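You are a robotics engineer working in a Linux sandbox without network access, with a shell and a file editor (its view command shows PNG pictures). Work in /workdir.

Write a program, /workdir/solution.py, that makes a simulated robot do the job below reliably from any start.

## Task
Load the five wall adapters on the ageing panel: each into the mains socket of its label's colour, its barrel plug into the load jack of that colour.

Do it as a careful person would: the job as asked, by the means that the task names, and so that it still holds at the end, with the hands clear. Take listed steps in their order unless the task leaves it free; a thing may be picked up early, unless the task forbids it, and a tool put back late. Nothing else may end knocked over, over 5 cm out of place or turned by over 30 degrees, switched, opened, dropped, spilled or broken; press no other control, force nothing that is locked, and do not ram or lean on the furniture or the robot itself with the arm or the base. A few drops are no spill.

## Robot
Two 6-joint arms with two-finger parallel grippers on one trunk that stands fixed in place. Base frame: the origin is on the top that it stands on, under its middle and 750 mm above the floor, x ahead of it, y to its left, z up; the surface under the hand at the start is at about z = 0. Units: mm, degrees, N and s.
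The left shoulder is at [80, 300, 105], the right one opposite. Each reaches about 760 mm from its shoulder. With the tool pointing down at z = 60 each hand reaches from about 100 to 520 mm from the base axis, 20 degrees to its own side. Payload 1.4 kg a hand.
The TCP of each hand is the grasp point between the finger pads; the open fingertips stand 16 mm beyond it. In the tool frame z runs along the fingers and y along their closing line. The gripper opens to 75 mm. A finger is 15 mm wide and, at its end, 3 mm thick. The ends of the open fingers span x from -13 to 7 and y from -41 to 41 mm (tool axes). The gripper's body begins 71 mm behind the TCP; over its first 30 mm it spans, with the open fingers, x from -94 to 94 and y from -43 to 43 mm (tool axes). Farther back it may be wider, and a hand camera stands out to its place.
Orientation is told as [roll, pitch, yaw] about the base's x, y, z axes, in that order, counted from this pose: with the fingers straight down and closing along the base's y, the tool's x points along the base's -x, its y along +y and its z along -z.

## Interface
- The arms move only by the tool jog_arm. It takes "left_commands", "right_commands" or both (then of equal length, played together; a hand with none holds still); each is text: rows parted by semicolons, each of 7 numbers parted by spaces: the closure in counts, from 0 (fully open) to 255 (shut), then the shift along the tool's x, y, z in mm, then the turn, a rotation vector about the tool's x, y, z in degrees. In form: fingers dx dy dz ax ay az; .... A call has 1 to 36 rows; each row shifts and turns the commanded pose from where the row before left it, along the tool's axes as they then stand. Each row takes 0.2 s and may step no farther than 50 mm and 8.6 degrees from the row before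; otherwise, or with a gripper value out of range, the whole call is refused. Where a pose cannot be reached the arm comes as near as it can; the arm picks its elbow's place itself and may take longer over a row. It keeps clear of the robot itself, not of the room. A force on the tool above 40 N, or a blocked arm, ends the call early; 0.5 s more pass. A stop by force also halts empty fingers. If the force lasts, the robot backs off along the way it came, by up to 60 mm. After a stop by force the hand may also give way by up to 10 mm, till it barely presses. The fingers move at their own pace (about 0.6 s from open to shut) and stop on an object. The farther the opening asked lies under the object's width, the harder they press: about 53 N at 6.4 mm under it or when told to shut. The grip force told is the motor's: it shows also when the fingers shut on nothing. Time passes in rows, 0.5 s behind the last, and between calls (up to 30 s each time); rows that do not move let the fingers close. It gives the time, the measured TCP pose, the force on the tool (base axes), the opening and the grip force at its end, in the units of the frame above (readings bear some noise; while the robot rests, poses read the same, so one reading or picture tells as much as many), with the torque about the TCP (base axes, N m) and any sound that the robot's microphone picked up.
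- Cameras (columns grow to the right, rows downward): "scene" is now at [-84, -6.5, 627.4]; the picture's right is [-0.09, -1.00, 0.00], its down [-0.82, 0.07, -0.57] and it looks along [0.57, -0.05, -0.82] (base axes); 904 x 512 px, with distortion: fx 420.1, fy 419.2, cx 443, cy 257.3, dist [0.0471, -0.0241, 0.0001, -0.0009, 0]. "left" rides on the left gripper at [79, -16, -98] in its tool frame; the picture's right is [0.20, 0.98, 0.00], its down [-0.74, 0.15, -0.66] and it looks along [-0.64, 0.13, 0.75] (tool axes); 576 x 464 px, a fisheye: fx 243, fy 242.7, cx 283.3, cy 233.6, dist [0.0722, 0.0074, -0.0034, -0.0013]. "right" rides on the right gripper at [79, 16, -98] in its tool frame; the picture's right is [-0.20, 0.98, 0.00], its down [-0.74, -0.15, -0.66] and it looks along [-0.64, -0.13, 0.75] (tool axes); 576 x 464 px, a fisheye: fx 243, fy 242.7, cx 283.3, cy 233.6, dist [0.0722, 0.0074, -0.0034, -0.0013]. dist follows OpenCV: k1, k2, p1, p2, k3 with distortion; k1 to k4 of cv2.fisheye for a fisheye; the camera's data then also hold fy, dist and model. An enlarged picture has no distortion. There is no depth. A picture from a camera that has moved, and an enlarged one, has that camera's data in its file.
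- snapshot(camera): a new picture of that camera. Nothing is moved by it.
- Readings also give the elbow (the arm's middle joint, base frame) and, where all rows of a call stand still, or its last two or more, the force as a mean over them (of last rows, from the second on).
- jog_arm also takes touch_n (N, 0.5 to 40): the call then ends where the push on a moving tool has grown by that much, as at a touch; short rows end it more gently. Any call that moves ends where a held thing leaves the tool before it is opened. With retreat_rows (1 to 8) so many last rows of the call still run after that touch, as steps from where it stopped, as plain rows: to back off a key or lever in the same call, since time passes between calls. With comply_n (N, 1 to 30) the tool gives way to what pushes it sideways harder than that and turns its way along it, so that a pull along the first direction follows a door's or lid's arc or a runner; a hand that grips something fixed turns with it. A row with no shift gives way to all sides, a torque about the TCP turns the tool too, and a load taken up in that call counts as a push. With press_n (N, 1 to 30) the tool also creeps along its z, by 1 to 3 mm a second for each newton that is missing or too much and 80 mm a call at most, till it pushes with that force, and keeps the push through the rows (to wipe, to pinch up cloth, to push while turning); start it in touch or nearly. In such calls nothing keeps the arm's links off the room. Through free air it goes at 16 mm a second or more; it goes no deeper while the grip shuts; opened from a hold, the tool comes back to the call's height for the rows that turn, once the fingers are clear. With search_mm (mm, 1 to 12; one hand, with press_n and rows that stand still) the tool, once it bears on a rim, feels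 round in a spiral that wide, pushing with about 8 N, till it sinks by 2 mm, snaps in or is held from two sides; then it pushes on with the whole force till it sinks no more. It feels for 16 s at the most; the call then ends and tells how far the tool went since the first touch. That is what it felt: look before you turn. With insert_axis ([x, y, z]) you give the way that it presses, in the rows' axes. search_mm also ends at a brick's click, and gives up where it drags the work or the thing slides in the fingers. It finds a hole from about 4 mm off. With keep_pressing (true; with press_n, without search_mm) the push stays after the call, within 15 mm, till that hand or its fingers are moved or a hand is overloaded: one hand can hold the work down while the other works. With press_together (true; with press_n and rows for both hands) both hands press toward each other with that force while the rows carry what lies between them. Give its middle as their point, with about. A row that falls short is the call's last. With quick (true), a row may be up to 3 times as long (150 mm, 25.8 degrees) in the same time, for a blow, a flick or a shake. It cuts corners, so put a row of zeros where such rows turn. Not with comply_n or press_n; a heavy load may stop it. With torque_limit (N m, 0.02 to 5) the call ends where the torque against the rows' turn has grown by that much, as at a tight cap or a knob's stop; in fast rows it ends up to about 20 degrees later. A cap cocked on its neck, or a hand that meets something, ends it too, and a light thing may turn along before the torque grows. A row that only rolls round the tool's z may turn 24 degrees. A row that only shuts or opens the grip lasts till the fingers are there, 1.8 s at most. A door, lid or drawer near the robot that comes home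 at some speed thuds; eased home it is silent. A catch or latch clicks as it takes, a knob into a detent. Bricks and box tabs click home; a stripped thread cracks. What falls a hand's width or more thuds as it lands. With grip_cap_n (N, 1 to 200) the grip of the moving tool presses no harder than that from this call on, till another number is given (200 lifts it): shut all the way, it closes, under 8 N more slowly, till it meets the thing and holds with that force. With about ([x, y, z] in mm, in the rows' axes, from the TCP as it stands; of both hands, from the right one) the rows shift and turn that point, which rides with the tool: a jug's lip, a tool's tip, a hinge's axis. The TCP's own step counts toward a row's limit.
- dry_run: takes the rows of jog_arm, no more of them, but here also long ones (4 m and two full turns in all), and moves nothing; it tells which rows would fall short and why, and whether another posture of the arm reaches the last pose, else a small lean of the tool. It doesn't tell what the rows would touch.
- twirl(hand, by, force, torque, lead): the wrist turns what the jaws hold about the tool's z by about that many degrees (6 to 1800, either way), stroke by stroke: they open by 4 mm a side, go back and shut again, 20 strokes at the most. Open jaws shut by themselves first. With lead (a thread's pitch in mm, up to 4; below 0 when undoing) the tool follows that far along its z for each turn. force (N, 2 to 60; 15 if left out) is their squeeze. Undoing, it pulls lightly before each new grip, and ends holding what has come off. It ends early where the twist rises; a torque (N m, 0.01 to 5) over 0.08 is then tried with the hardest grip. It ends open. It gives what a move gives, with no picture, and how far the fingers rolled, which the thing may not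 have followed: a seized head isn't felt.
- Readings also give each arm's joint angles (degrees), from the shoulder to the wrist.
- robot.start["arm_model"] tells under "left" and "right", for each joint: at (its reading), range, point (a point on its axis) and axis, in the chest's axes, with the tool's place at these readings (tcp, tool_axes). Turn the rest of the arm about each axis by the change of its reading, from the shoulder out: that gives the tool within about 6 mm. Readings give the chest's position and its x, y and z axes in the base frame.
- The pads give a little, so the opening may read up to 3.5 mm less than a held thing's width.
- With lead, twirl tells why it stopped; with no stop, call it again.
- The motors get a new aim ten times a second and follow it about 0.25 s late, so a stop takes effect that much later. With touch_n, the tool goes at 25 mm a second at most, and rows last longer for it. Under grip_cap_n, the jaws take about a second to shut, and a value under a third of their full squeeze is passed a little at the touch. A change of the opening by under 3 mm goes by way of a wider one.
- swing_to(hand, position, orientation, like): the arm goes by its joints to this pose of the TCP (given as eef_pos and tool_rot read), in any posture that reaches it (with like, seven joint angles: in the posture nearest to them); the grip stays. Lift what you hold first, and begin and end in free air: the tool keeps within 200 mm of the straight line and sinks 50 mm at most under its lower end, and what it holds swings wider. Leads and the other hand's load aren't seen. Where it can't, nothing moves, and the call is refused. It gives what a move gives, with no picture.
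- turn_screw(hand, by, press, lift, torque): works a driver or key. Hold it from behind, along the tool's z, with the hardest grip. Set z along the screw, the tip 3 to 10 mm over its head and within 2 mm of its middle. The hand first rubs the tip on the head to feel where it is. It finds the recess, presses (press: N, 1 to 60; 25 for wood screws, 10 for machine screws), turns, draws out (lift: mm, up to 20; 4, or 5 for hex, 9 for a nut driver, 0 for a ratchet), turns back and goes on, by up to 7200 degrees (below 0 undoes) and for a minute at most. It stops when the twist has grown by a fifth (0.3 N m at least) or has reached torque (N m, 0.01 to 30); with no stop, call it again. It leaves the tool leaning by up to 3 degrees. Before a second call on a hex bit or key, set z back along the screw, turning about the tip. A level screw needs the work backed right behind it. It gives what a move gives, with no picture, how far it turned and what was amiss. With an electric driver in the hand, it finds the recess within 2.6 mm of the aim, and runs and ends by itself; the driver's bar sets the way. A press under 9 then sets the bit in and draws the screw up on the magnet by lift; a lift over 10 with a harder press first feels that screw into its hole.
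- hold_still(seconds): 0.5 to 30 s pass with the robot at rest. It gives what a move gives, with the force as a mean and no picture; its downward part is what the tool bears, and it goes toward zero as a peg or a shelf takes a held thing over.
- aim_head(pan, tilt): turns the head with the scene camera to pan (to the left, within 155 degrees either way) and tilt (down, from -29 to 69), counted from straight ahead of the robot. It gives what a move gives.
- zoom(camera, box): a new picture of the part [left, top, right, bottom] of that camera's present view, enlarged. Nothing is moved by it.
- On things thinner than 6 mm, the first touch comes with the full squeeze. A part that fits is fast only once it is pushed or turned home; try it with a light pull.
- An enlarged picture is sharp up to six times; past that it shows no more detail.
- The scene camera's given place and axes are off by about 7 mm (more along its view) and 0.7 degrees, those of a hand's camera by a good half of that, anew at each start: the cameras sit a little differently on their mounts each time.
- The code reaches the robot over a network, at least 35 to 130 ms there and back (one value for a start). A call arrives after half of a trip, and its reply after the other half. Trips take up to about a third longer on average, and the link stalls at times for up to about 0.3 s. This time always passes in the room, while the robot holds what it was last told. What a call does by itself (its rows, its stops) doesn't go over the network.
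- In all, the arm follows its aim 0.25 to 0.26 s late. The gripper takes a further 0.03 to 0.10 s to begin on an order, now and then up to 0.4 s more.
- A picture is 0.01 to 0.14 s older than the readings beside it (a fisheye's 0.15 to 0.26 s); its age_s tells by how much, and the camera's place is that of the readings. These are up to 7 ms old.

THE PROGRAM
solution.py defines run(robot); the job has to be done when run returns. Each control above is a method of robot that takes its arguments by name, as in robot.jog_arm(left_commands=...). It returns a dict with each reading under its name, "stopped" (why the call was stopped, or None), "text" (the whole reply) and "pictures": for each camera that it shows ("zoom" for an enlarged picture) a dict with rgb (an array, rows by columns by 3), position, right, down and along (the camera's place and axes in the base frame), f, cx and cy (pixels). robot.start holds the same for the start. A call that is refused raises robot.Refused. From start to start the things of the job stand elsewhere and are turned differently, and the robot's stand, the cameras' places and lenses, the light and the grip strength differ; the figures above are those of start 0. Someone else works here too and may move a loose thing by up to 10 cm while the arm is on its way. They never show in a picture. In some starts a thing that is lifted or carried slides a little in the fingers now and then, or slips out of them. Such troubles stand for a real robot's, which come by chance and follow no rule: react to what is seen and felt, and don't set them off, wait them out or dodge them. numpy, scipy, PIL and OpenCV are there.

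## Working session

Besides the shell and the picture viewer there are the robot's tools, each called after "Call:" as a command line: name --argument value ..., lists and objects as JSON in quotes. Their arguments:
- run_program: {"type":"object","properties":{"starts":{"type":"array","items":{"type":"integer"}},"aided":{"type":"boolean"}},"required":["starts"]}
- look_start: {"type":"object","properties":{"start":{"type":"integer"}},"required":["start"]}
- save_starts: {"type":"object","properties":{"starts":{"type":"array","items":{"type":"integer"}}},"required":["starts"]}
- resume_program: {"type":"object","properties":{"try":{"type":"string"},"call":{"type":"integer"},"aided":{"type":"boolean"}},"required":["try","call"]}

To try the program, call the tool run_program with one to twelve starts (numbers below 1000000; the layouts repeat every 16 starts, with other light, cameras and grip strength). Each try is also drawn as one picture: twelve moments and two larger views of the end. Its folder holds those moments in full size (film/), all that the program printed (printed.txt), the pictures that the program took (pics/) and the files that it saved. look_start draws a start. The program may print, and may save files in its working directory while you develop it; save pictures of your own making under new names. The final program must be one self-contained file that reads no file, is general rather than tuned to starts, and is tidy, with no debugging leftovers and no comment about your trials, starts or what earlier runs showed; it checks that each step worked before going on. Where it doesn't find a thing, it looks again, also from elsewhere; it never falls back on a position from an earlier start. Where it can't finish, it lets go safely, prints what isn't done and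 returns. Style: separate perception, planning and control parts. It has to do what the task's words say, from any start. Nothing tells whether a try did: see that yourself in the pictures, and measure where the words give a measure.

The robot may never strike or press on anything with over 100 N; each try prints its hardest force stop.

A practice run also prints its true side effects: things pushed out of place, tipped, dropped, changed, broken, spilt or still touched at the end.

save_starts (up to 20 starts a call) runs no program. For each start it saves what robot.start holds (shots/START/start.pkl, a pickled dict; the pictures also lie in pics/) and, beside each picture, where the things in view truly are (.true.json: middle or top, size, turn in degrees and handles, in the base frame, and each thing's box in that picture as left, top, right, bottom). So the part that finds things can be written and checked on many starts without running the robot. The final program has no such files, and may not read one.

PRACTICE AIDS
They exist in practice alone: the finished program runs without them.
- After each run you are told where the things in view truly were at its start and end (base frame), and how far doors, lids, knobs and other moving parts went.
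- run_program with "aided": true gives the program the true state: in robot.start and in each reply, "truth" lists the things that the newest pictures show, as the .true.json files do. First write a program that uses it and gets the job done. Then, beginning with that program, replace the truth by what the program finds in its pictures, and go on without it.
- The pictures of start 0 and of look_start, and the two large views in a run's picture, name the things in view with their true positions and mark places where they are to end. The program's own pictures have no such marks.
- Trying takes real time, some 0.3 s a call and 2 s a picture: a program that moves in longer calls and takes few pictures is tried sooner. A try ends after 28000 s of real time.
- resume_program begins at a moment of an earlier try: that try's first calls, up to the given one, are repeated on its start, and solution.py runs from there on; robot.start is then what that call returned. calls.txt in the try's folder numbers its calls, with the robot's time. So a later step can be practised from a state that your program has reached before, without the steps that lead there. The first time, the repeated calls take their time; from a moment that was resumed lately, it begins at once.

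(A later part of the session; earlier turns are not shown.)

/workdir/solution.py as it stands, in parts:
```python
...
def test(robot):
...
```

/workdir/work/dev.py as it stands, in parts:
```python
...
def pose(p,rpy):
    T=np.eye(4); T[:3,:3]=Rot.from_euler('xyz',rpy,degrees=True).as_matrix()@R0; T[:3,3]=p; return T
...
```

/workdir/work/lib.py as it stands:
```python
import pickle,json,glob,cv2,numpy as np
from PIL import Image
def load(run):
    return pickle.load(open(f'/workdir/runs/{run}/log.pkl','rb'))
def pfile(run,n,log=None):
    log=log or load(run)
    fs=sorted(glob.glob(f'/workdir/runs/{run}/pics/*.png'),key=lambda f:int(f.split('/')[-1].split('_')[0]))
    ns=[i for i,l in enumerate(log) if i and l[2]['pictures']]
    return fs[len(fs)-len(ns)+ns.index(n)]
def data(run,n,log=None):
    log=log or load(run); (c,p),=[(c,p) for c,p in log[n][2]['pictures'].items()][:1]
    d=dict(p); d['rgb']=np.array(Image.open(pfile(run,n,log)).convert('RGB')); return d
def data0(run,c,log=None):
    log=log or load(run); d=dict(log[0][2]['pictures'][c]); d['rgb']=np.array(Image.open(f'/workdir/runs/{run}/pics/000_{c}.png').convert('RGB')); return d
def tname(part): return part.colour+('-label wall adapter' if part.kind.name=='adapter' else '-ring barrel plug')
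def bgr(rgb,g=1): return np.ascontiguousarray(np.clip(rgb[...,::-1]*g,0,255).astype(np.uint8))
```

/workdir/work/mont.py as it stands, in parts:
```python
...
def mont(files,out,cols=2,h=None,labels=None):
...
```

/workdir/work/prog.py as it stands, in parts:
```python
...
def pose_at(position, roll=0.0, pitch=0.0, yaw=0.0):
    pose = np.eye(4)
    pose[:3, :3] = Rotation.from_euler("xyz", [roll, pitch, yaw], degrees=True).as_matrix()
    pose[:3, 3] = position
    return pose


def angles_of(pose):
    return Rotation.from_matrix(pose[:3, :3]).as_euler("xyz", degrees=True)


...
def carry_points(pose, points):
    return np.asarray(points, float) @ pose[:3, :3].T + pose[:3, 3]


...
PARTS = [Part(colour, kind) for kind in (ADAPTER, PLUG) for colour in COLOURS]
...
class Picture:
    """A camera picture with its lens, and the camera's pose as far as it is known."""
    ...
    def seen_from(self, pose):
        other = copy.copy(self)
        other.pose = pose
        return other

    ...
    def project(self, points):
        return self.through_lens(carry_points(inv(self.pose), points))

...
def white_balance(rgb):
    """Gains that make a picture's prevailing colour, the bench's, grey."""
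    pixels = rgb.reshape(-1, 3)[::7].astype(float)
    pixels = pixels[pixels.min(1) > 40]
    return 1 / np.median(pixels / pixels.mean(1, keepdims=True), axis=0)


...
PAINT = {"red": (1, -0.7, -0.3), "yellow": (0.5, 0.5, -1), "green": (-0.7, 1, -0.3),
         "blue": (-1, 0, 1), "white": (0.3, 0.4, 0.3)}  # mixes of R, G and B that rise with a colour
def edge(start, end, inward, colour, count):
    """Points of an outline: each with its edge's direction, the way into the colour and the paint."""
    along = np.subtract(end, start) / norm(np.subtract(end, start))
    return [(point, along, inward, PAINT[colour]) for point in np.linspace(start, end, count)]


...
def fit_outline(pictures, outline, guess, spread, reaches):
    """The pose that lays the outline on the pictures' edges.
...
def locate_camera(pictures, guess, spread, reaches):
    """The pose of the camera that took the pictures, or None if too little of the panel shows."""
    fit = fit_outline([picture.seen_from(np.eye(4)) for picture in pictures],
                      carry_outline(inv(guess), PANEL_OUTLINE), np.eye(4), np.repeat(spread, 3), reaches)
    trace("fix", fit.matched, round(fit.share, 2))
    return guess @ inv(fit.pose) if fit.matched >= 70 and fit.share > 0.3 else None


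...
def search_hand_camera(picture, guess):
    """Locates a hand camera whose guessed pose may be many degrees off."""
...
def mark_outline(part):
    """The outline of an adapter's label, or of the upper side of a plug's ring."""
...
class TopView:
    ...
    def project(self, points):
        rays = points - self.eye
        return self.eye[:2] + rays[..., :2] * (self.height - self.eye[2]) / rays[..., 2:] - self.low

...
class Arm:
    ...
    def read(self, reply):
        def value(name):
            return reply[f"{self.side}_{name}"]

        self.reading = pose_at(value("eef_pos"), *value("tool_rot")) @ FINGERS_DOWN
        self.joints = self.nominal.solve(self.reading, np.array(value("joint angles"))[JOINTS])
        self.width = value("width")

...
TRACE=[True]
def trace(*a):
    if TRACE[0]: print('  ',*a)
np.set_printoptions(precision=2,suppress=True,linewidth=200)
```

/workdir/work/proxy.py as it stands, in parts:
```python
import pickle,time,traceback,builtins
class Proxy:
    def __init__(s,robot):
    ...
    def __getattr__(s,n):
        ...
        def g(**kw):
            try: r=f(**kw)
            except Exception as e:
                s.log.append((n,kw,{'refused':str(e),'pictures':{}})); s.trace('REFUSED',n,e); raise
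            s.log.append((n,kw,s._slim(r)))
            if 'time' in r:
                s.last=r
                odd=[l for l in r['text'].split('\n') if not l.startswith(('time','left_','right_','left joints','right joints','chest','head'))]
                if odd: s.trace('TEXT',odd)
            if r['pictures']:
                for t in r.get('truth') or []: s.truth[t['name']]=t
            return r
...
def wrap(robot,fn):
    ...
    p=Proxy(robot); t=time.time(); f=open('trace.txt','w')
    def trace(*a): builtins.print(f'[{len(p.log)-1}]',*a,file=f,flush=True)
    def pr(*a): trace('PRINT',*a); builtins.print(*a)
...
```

View /workdir/work/a.png

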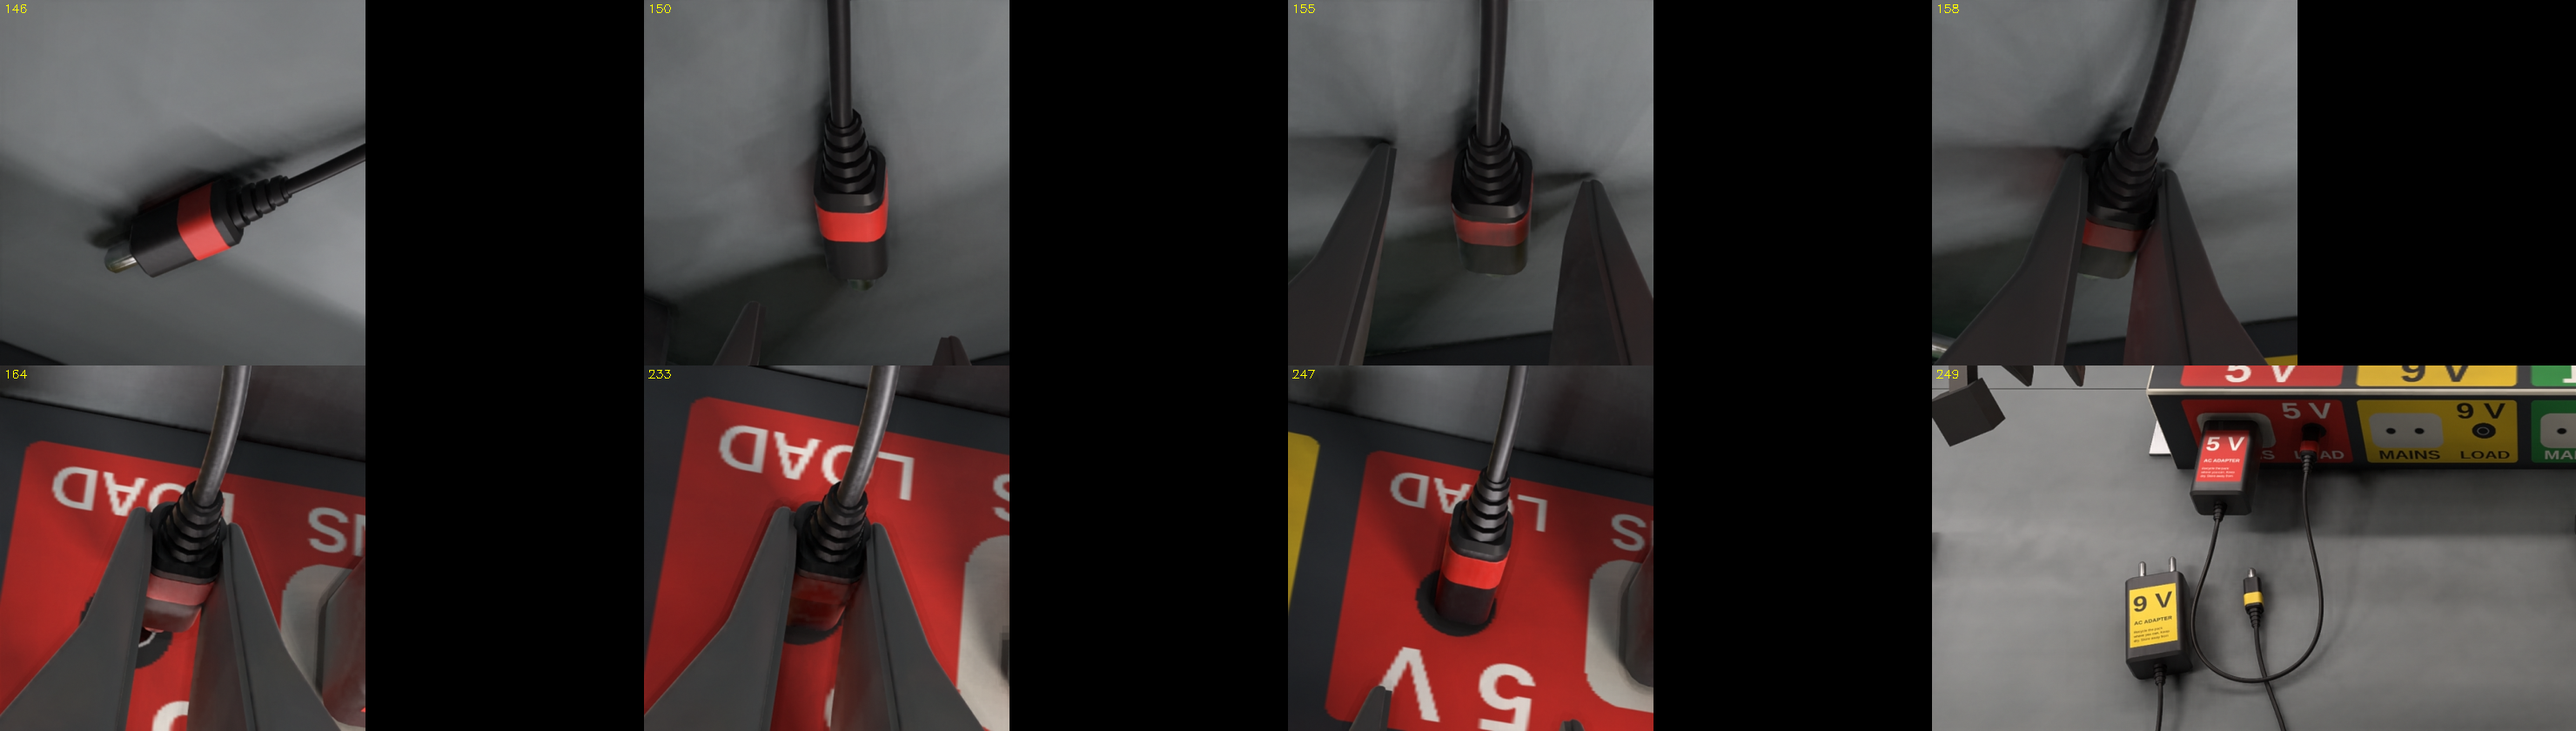

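```bash
cd /workdir/work; python3 - <<'E'
s=open('proxy.py').read()
s=s.replace("    def trace(*a): builtins.print(f'[{len(p.log)-1}]',*a,file=f,flush=True)","""    def trace(*a):
        if isinstance(a[0],str) and a[0]=='@': p.log[-1][2].setdefault('kept',[]).append(copy.deepcopy(a[1:])); return
        builtins.print(re.sub(r'\\[ ','[',re.sub(' +',' ',' '.join(map(str,(f'[{len(p.log)-1}]',)+a)))),file=f,flush=True)""").replace('builtins\n','builtins,copy,re\n',1).replace("'chest','head'","'chest','head','stops so far'")
open('proxy.py','w').write(s)
E
cat > t_plug.py <<'E'
from prog import *; from lib import *; import mont
TRACE[0]=False
r='010_start0'; log=load(r); bal=white_balance(data0(r,'left',log)['rgb']); B=inv(pose_at([426,-50,0]))
def zoom(n):
    m=max(i for i in range(n) if log[i][0]=='snapshot'); p=Picture(data(r,m,log),bal); c=search_hand_camera(p,B@p.pose); c=locate_camera([p],c,(3,1),(1.5,1))
    return Picture(data(r,n,log),bal).seen_from(c)
P={n:zoom(n) for n in(146,150,155,158,164,247,142)}
pickle.dump(P,open('plug.pkl','wb'))
E
python3 t_plug.py
cat > t_plug2.py <<'E'
from prog import *; from lib import *; import mont
P=pickle.load(open('plug.pkl','rb'))
def section(n,a,N=48):
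    t=np.linspace(0,2*np.pi,N,endpoint=False)+1e-3; d=np.c_[0*t,np.sin(t),np.cos(t)]
    p=d*a/((abs(d)**n).sum(1,keepdims=True))**(1/n); nr=np.sign(p)*abs(p)**(n-1); return p,nr/norm(nr,axis=1,keepdims=True)
def outline(eye,n=4,a=5.6,h=4):
    p,nr=section(n,a); e=eye*[0,1,1]; e=e/norm(e); vis=nr@e>0.35
    rows=[(q+h*s*X,np.cross(X,m),-s*X,PAINT['red']) for q,m in zip(p[vis],nr[vis]) for s in(1,-1) if q[2]>-2]
    p,nr=section(n,a,360)
    for s in(1,-1):
        o=s*np.cross(X,e); q=p[(p@o).argmax()]; rows+=edge(q-3*X,q+3*X,-o,'red',6)
    return np.array(rows,float)
def draw(p,pose,o):
    c=p.project(pose[:3,3]); im=cv2.resize(bgr(np.sqrt(np.maximum(p.rgb,0)/255)*255),None,fx=2,fy=2,interpolation=cv2.INTER_CUBIC)
    q,_=section(4,5.5)
    for pts,col in((o[:,0],(0,255,0)),(q+14.5*X,(255,255,0)),(q-7.5*X,(255,0,255)),(section(2,2.75,16)[0]+24.5*X,(0,255,255)),(section(2,2.5,16)[0]-20.5*X,(0,255,255))):
        for u in p.project(carry_points(pose,pts)): cv2.circle(im,tuple(((u+.5)*2).astype(int)),1,col,-1)
    x,y=(c*2).astype(int); return im[max(y-330,0):y+330,max(x-330,0):x+330]
ims=[]
for n,g in((146,pose_at([-68,81,5.5],yaw=-33)),(150,pose_at([-68,81,5.5],yaw=-33)),(155,pose_at([-68,81,5.5],yaw=-33)),(158,pose_at([-68,81,5.5],yaw=-44)),(164,pose_at([-29,201,42])),(247,pose_at([-17,198.3,42.4]))):
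    p=P[n]; o=outline((inv(g)@p.pose)[:3,3]); f=fit_outline([p],o,g,(3,3,.3,.1,.1,1),(3,2,1,1)); print(n,f.matched,f.share,f.pose[:3,3],angles_of(f.pose)); ims.append(draw(p,f.pose,o))
mont.mont(ims,'a.png',3)
f=fit_outline([P[142]],mark_outline(PARTS[0]),PARTS[0].seat,(5,5,5,3,3,3),(3,2,1)); print(f.pose[:3,3],angles_of(f.pose))
E
python3 t_plug2.py
```

```text
Traceback (most recent call last):
ValueError: not enough values to unpack (expected 2, got 0)

During handling of the above exception, another exception occurred:

Traceback (most recent call last):
  File "/workdir/work/t_plug.py", line 7, in <module>
    P={n:zoom(n) for n in(146,150,155,158,164,247,142)}
         ~~~~^^^
  File "/workdir/work/t_plug.py", line 5, in zoom
    m=max(i for i in range(n) if log[i][0]=='snapshot'); p=Picture(data(r,m,log),bal); c=search_hand_camera(p,B@p.pose); c=locate_camera([p],c,(3,1),(1.5,1))
                                                                                                                           ~~~~~~~~~~~~~^^^^^^^^^^^^^^^^^^^^^
  File "/workdir/work/prog.py", line 349, in locate_camera
    carry_outline(inv(guess), PANEL_OUTLINE), np.eye(4), np.repeat(spread, 3), reaches)
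                  ~~~^^^^^^^
numpy.linalg.LinAlgError: 0-dimensional array given. Array must be at least two-dimensional
Traceback (most recent call last):
  File "/workdir/work/t_plug2.py", line 2, in <module>
    P=pickle.load(open('plug.pkl','rb'))
                  ~~~~^^^^^^^^^^^^^^^^^
FileNotFoundError: [Errno 2] No such file or directory: 'plug.pkl'
```

View /workdir/work/a.png

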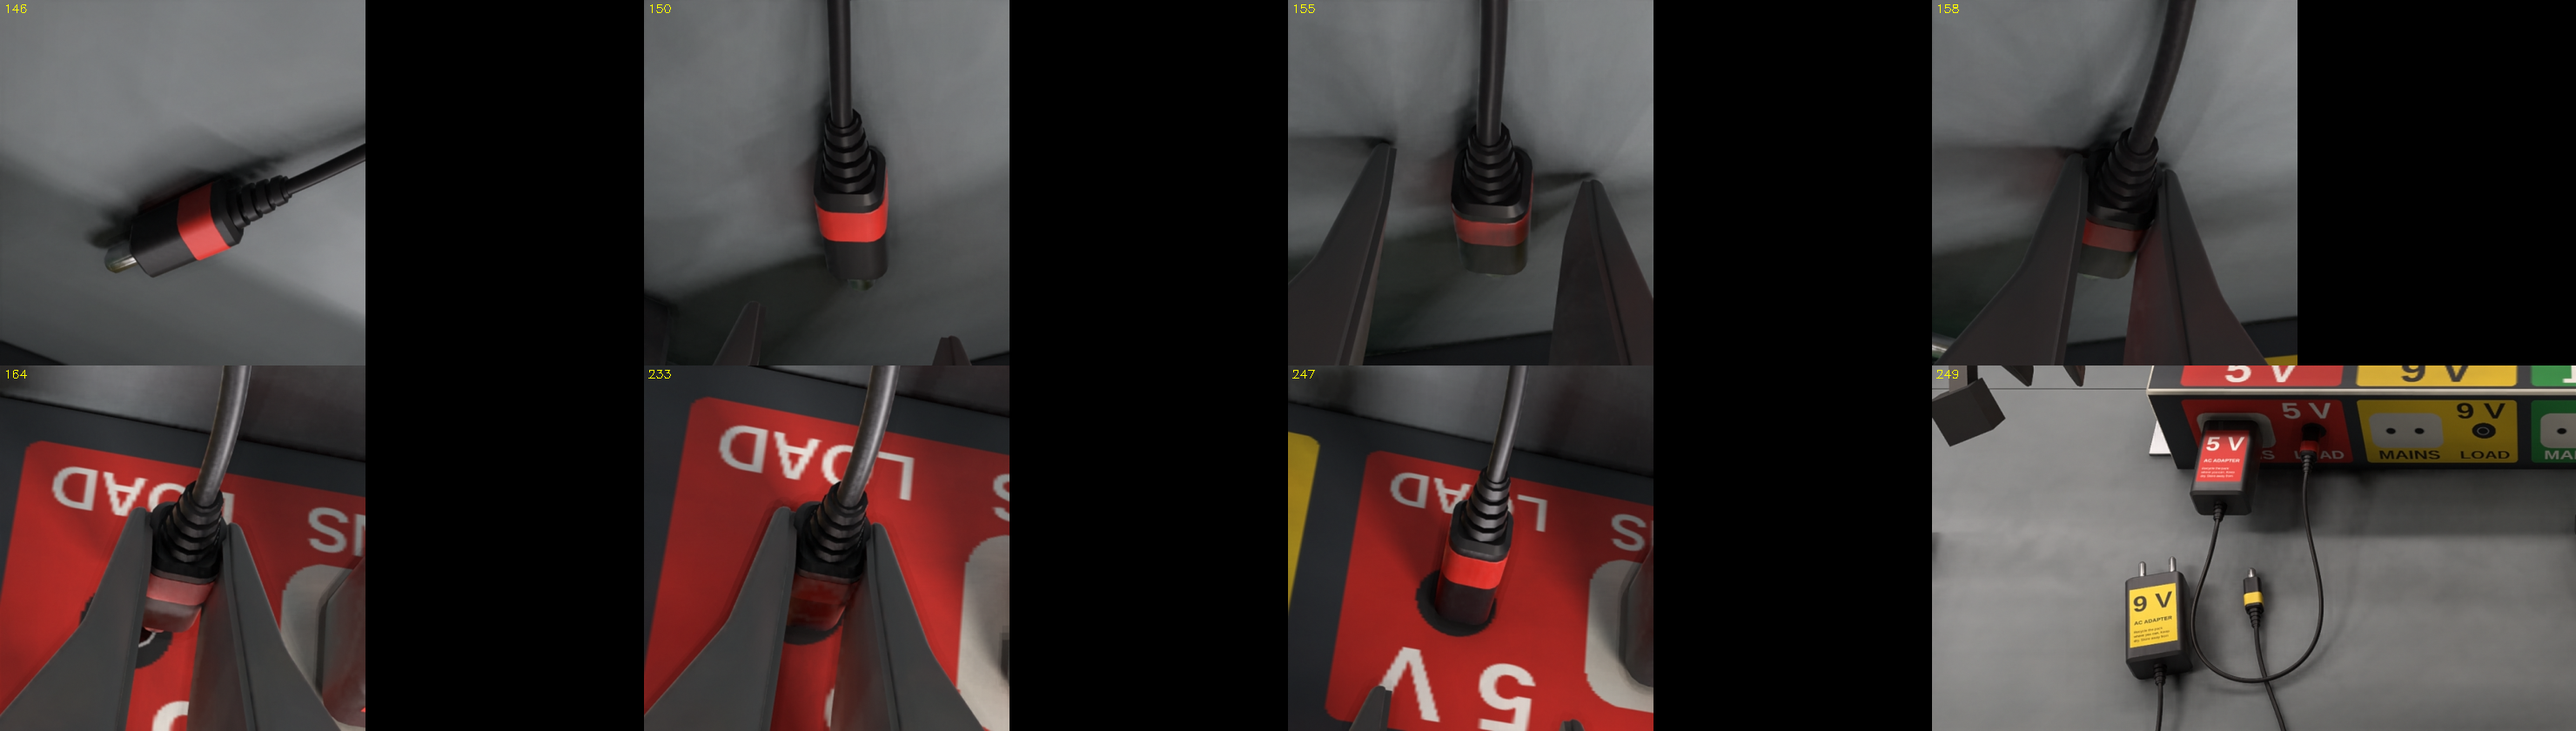

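```bash
cd /workdir/work; cat >> lib.py <<'E'
class Replay:
    class Refused(Exception): pass
    def __init__(s,run):
        s.run=run; s.L=load(run); s.n=0; s.start=dict(s.L[0][2],pictures={c:data0(run,c,s.L) for c in s.L[0][2]['pictures']}); s.truth={}; s.last=s.start
    def trace(s,*a): pass
    def __getattr__(s,name):
        def g(**kw):
            s.n+=1; l=s.L[s.n]; assert l[0]==name,(s.n,l[0],name); r=dict(l[2])
            if r['pictures']:
                r['pictures']={list(r['pictures'])[0]:data(s.run,s.n,s.L)}
                for t in r.get('truth') or []: s.truth[t['name']]=t
            if 'time' in r: s.last=r
            return r
        return g
E
cat > t_plug.py <<'E'
import sys; sys.path.insert(0,'../runs/010_start0')
from prog import *; from lib import *; import prog,solution
TRACE[0]=False
R=Replay('010_start0'); P={}; old=Arm.close_up
def cu(s,pts): p=old(s,pts); P[R.n]=p; return p
Arm.close_up=cu
solution.test(R)
pickle.dump({n:P[n] for n in(145,146,150,155,158,164,247,142)},open('plug.pkl','wb'))
E
python3 t_plug.py; python3 t_plug2.py; grep -A1 ' fix ' ../runs/010_start0/trace.txt | grep '^\[1[45]'
```

```text
146 51 0.9807692307692307 [-68.54  83.93   5.14] [  0.     0.03 -32.7 ]
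150 41 0.9761904761904762 [-68.41  83.29   5.59] [  0.03   0.01 -32.93]
155 38 0.9047619047619048 [-66.18  82.35   5.68] [  0.02   0.01 -32.41]
158 21 0.5 [-65.8   80.25   5.61] [ -0.    -0.02 -43.75]
164 27 0.6428571428571429 [-29.67 201.64  41.9 ] [ 0.01  0.01 -0.32]
247 34 0.85 [-17.83 198.35  42.38] [ 0.01 -0.02 -0.73]
[-31.95 250.11  41.98] [ 0.   -0.36  0.03]
[15] fix 265 0.67
[15] look left [ 2.64 -0.45  1.73 -0.24 -1.2   0.28]
[141] fix 173 0.74
[141] look left [-0.17  1.23  0.27 -0.13  0.06 -0.27]
[144] fix 229 0.67
[144] look left [-0.87  0.6   0.13 -0.11  0.21 -0.12]
[149] fix 201 0.47
[149] look left [-0.06  1.16  0.35 -0.4   0.37 -0.02]
[152] fix 174 0.41
[152] look left [-0.78  0.1  -0.94  0.58  0.39 -0.05]
[154] fix 156 0.37
[154] look left [-0.33  0.35 -0.2   0.19  0.22 -0.09]
[157] fix 183 0.43
[157] look left [ 0.35 -0.05  0.49 -0.25 -0.1  -0.08]
```

View /workdir/work/a.png

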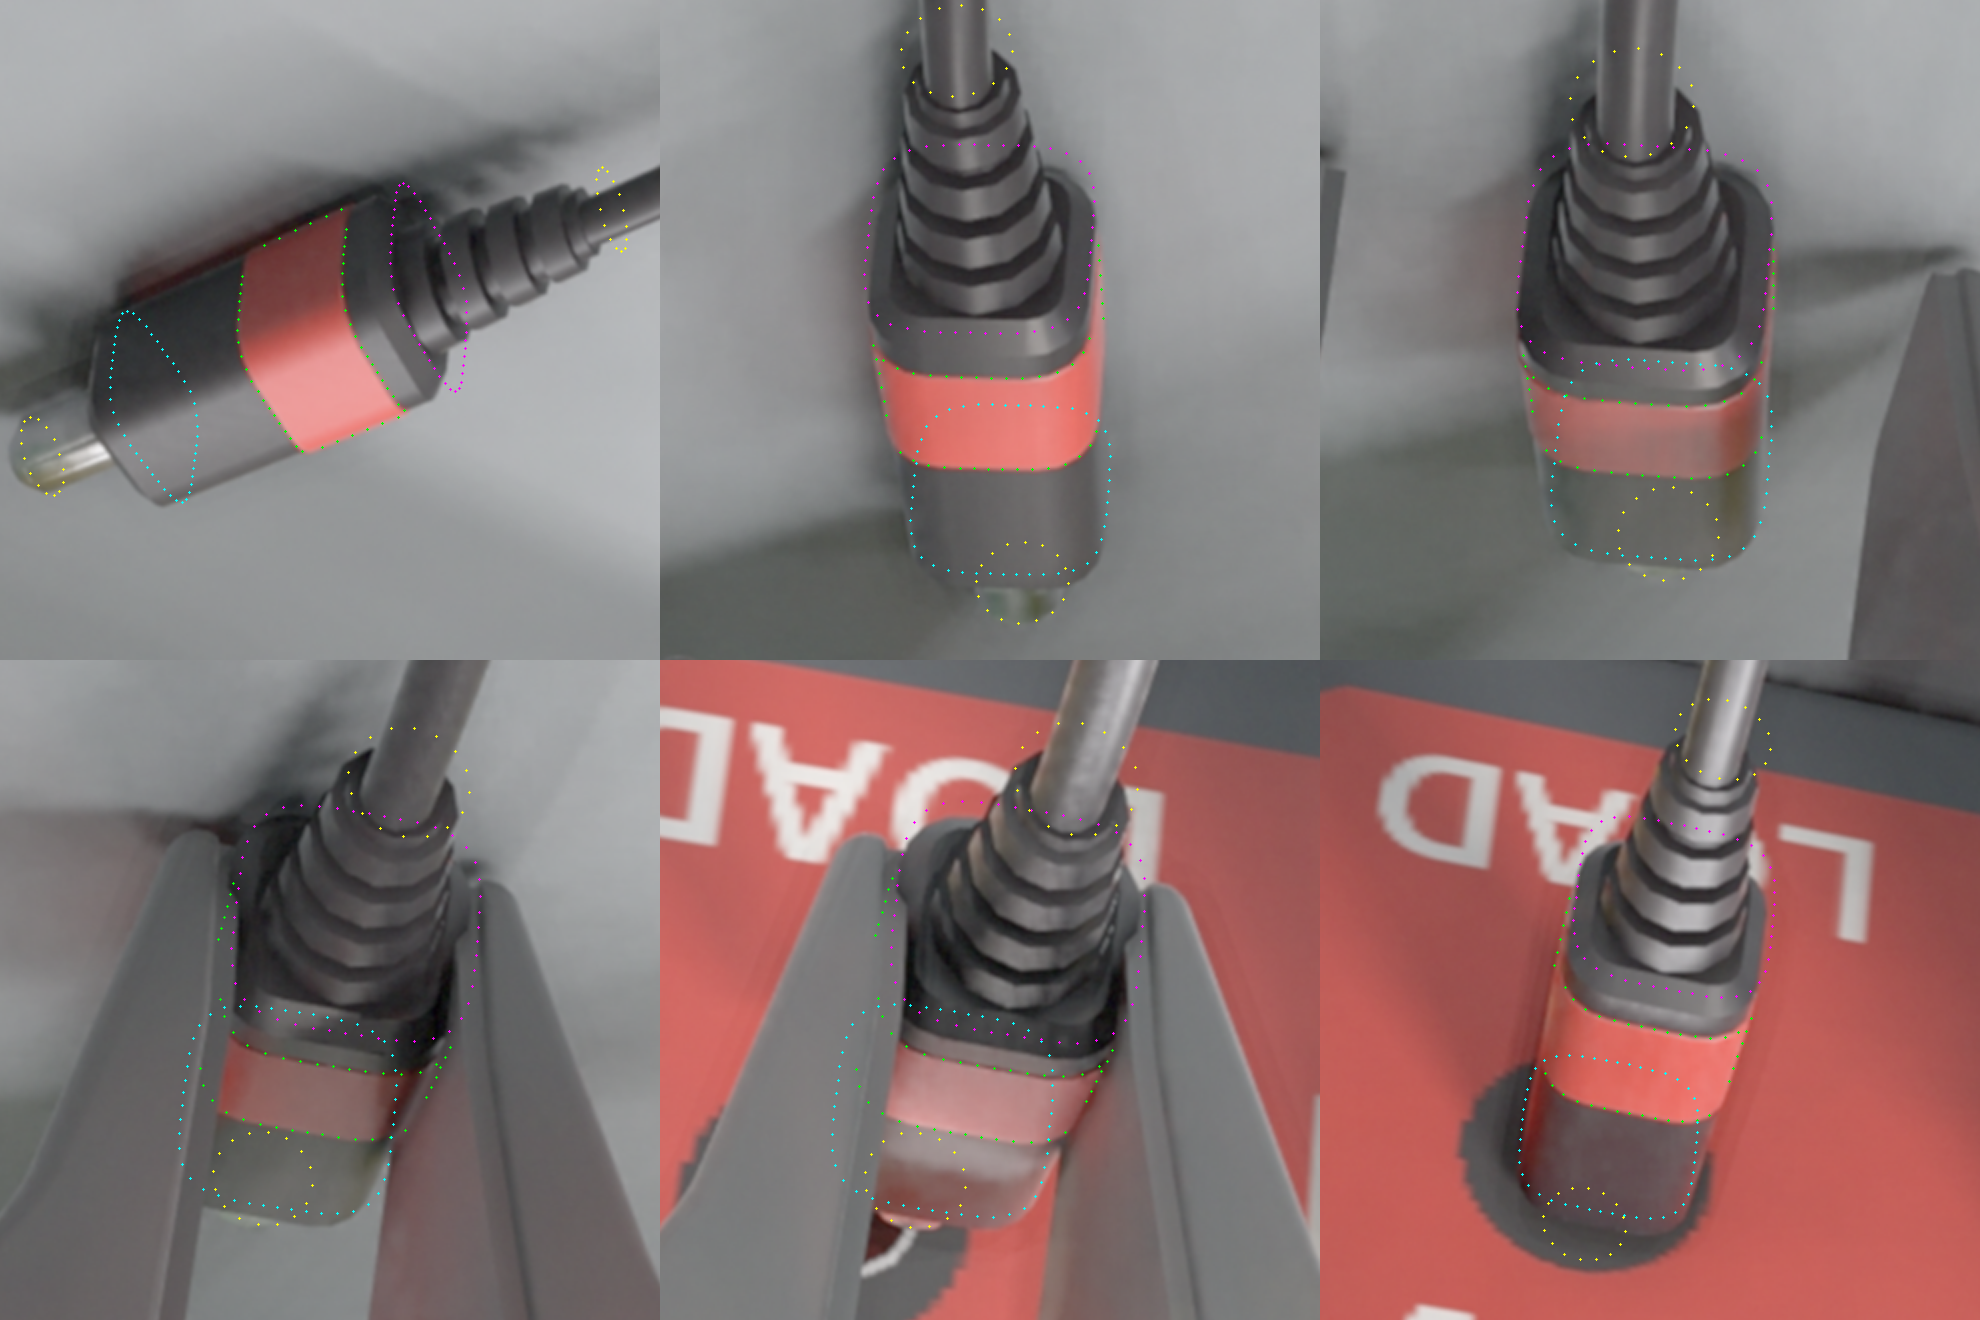

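```bash
cd /workdir/work; python3 - <<'E'
import glob,pickle,re,collections
C=collections.Counter()
for f in glob.glob('../runs/*/log.pkl'):
    try: L=pickle.load(open(f,'rb'))
    except Exception: continue
    for l in L:
        try: t=l[2].get('text','')
        except Exception: continue
        for x in t.split('\n'):
            if not x.startswith(('time','left_','right_','left joints','right joints','chest','head')): C[(l[0],re.sub(r'[-\d.]+','#',x),l[2].get('stopped') is None)]+=1
for k,v in C.items(): print(v,k)
E
grep -h -i "row" ../runs/00[1-7]*/printed.txt | sed 's/[-0-9.]\+/#/g' | cut -c1-260 | sort | uniq -c | sort -rn | head -12
```

```text
129 ('snapshot', 'taken', True)
120 ('zoom', '# times; it has an f, cx and cy of its own', True)
3 ('jog_arm', 'left hand out of reach, approached as far as the arm can: row # (row #: joint # at its end (# is at the shoulder); short by # mm and # degrees)', True)
2 ('jog_arm', 'heard: snap', False)
3 ('jog_arm', 'stops so far: #', False)
3 ('jog_arm', 'stopped in row # (left hand): the arm was blocked; the commanded pose is now the measured one', False)
42 ('jog_arm', 'stops so far: #', True)
1 ('jog_arm', 'heard: snap', True)
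1 ('jog_arm', 'right hand out of reach, approached as far as the arm can: row # (row #: joint # at its end (# is at the shoulder); short by # mm and # degrees)', True)
      3 # # # # left hand would fall short: row # (row #: the arm would meet the robot's body; short by # mm and # degrees; no clear posture reaches the last pose from here; it does with the tool turned by [#, #, #] degrees about the base axes)
      2 # # # # left hand would fall short: row #, # (row #: the arm would meet the robot's body; short by # mm and # degrees; no clear posture reaches the last pose from here; it does with the tool turned by [#, #, #] degrees about the base axes)
      2 # # # # every row is in reach
      1 {'stopped': None, 'text': 'left hand would fall short: row #, # (row #: joint # at its end (# is at the shoulder); short by # mm and # degrees; no clear posture reaches the last pose from here)', 'left hand would fall short': 'row #, # (row #: joint # at its e
      1 left hand out of reach, approached as far as the arm can: row # (row #: joint #, # at its end (# is at the shoulder); short by # mm and # degrees)
      1 # # # # left hand would fall short: row #, #, #, #, #, # (row #: the arm would meet the robot's body; short by # mm and # degrees; another posture of the arm reaches the last pose)
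      1 # # # # left hand would fall short: row #, #, #, #, # (row #: joint # at its end (# is at the shoulder); short by # mm and # degrees; no clear posture reaches the last pose from here; it does with the tool turned by [#, #, #] degrees about the base axes)
      1 # # # # left hand would fall short: row #, # (row #: the arm would meet the robot's body; short by # mm and # degrees; no clear posture reaches the last pose from here)
      1 # # # # left hand would fall short: row # (row #: the arm would meet the other arm; short by # mm and # degrees; no clear posture reaches the last pose from here; it does with the tool turned by [#, #, #] degrees about the base axes)
```

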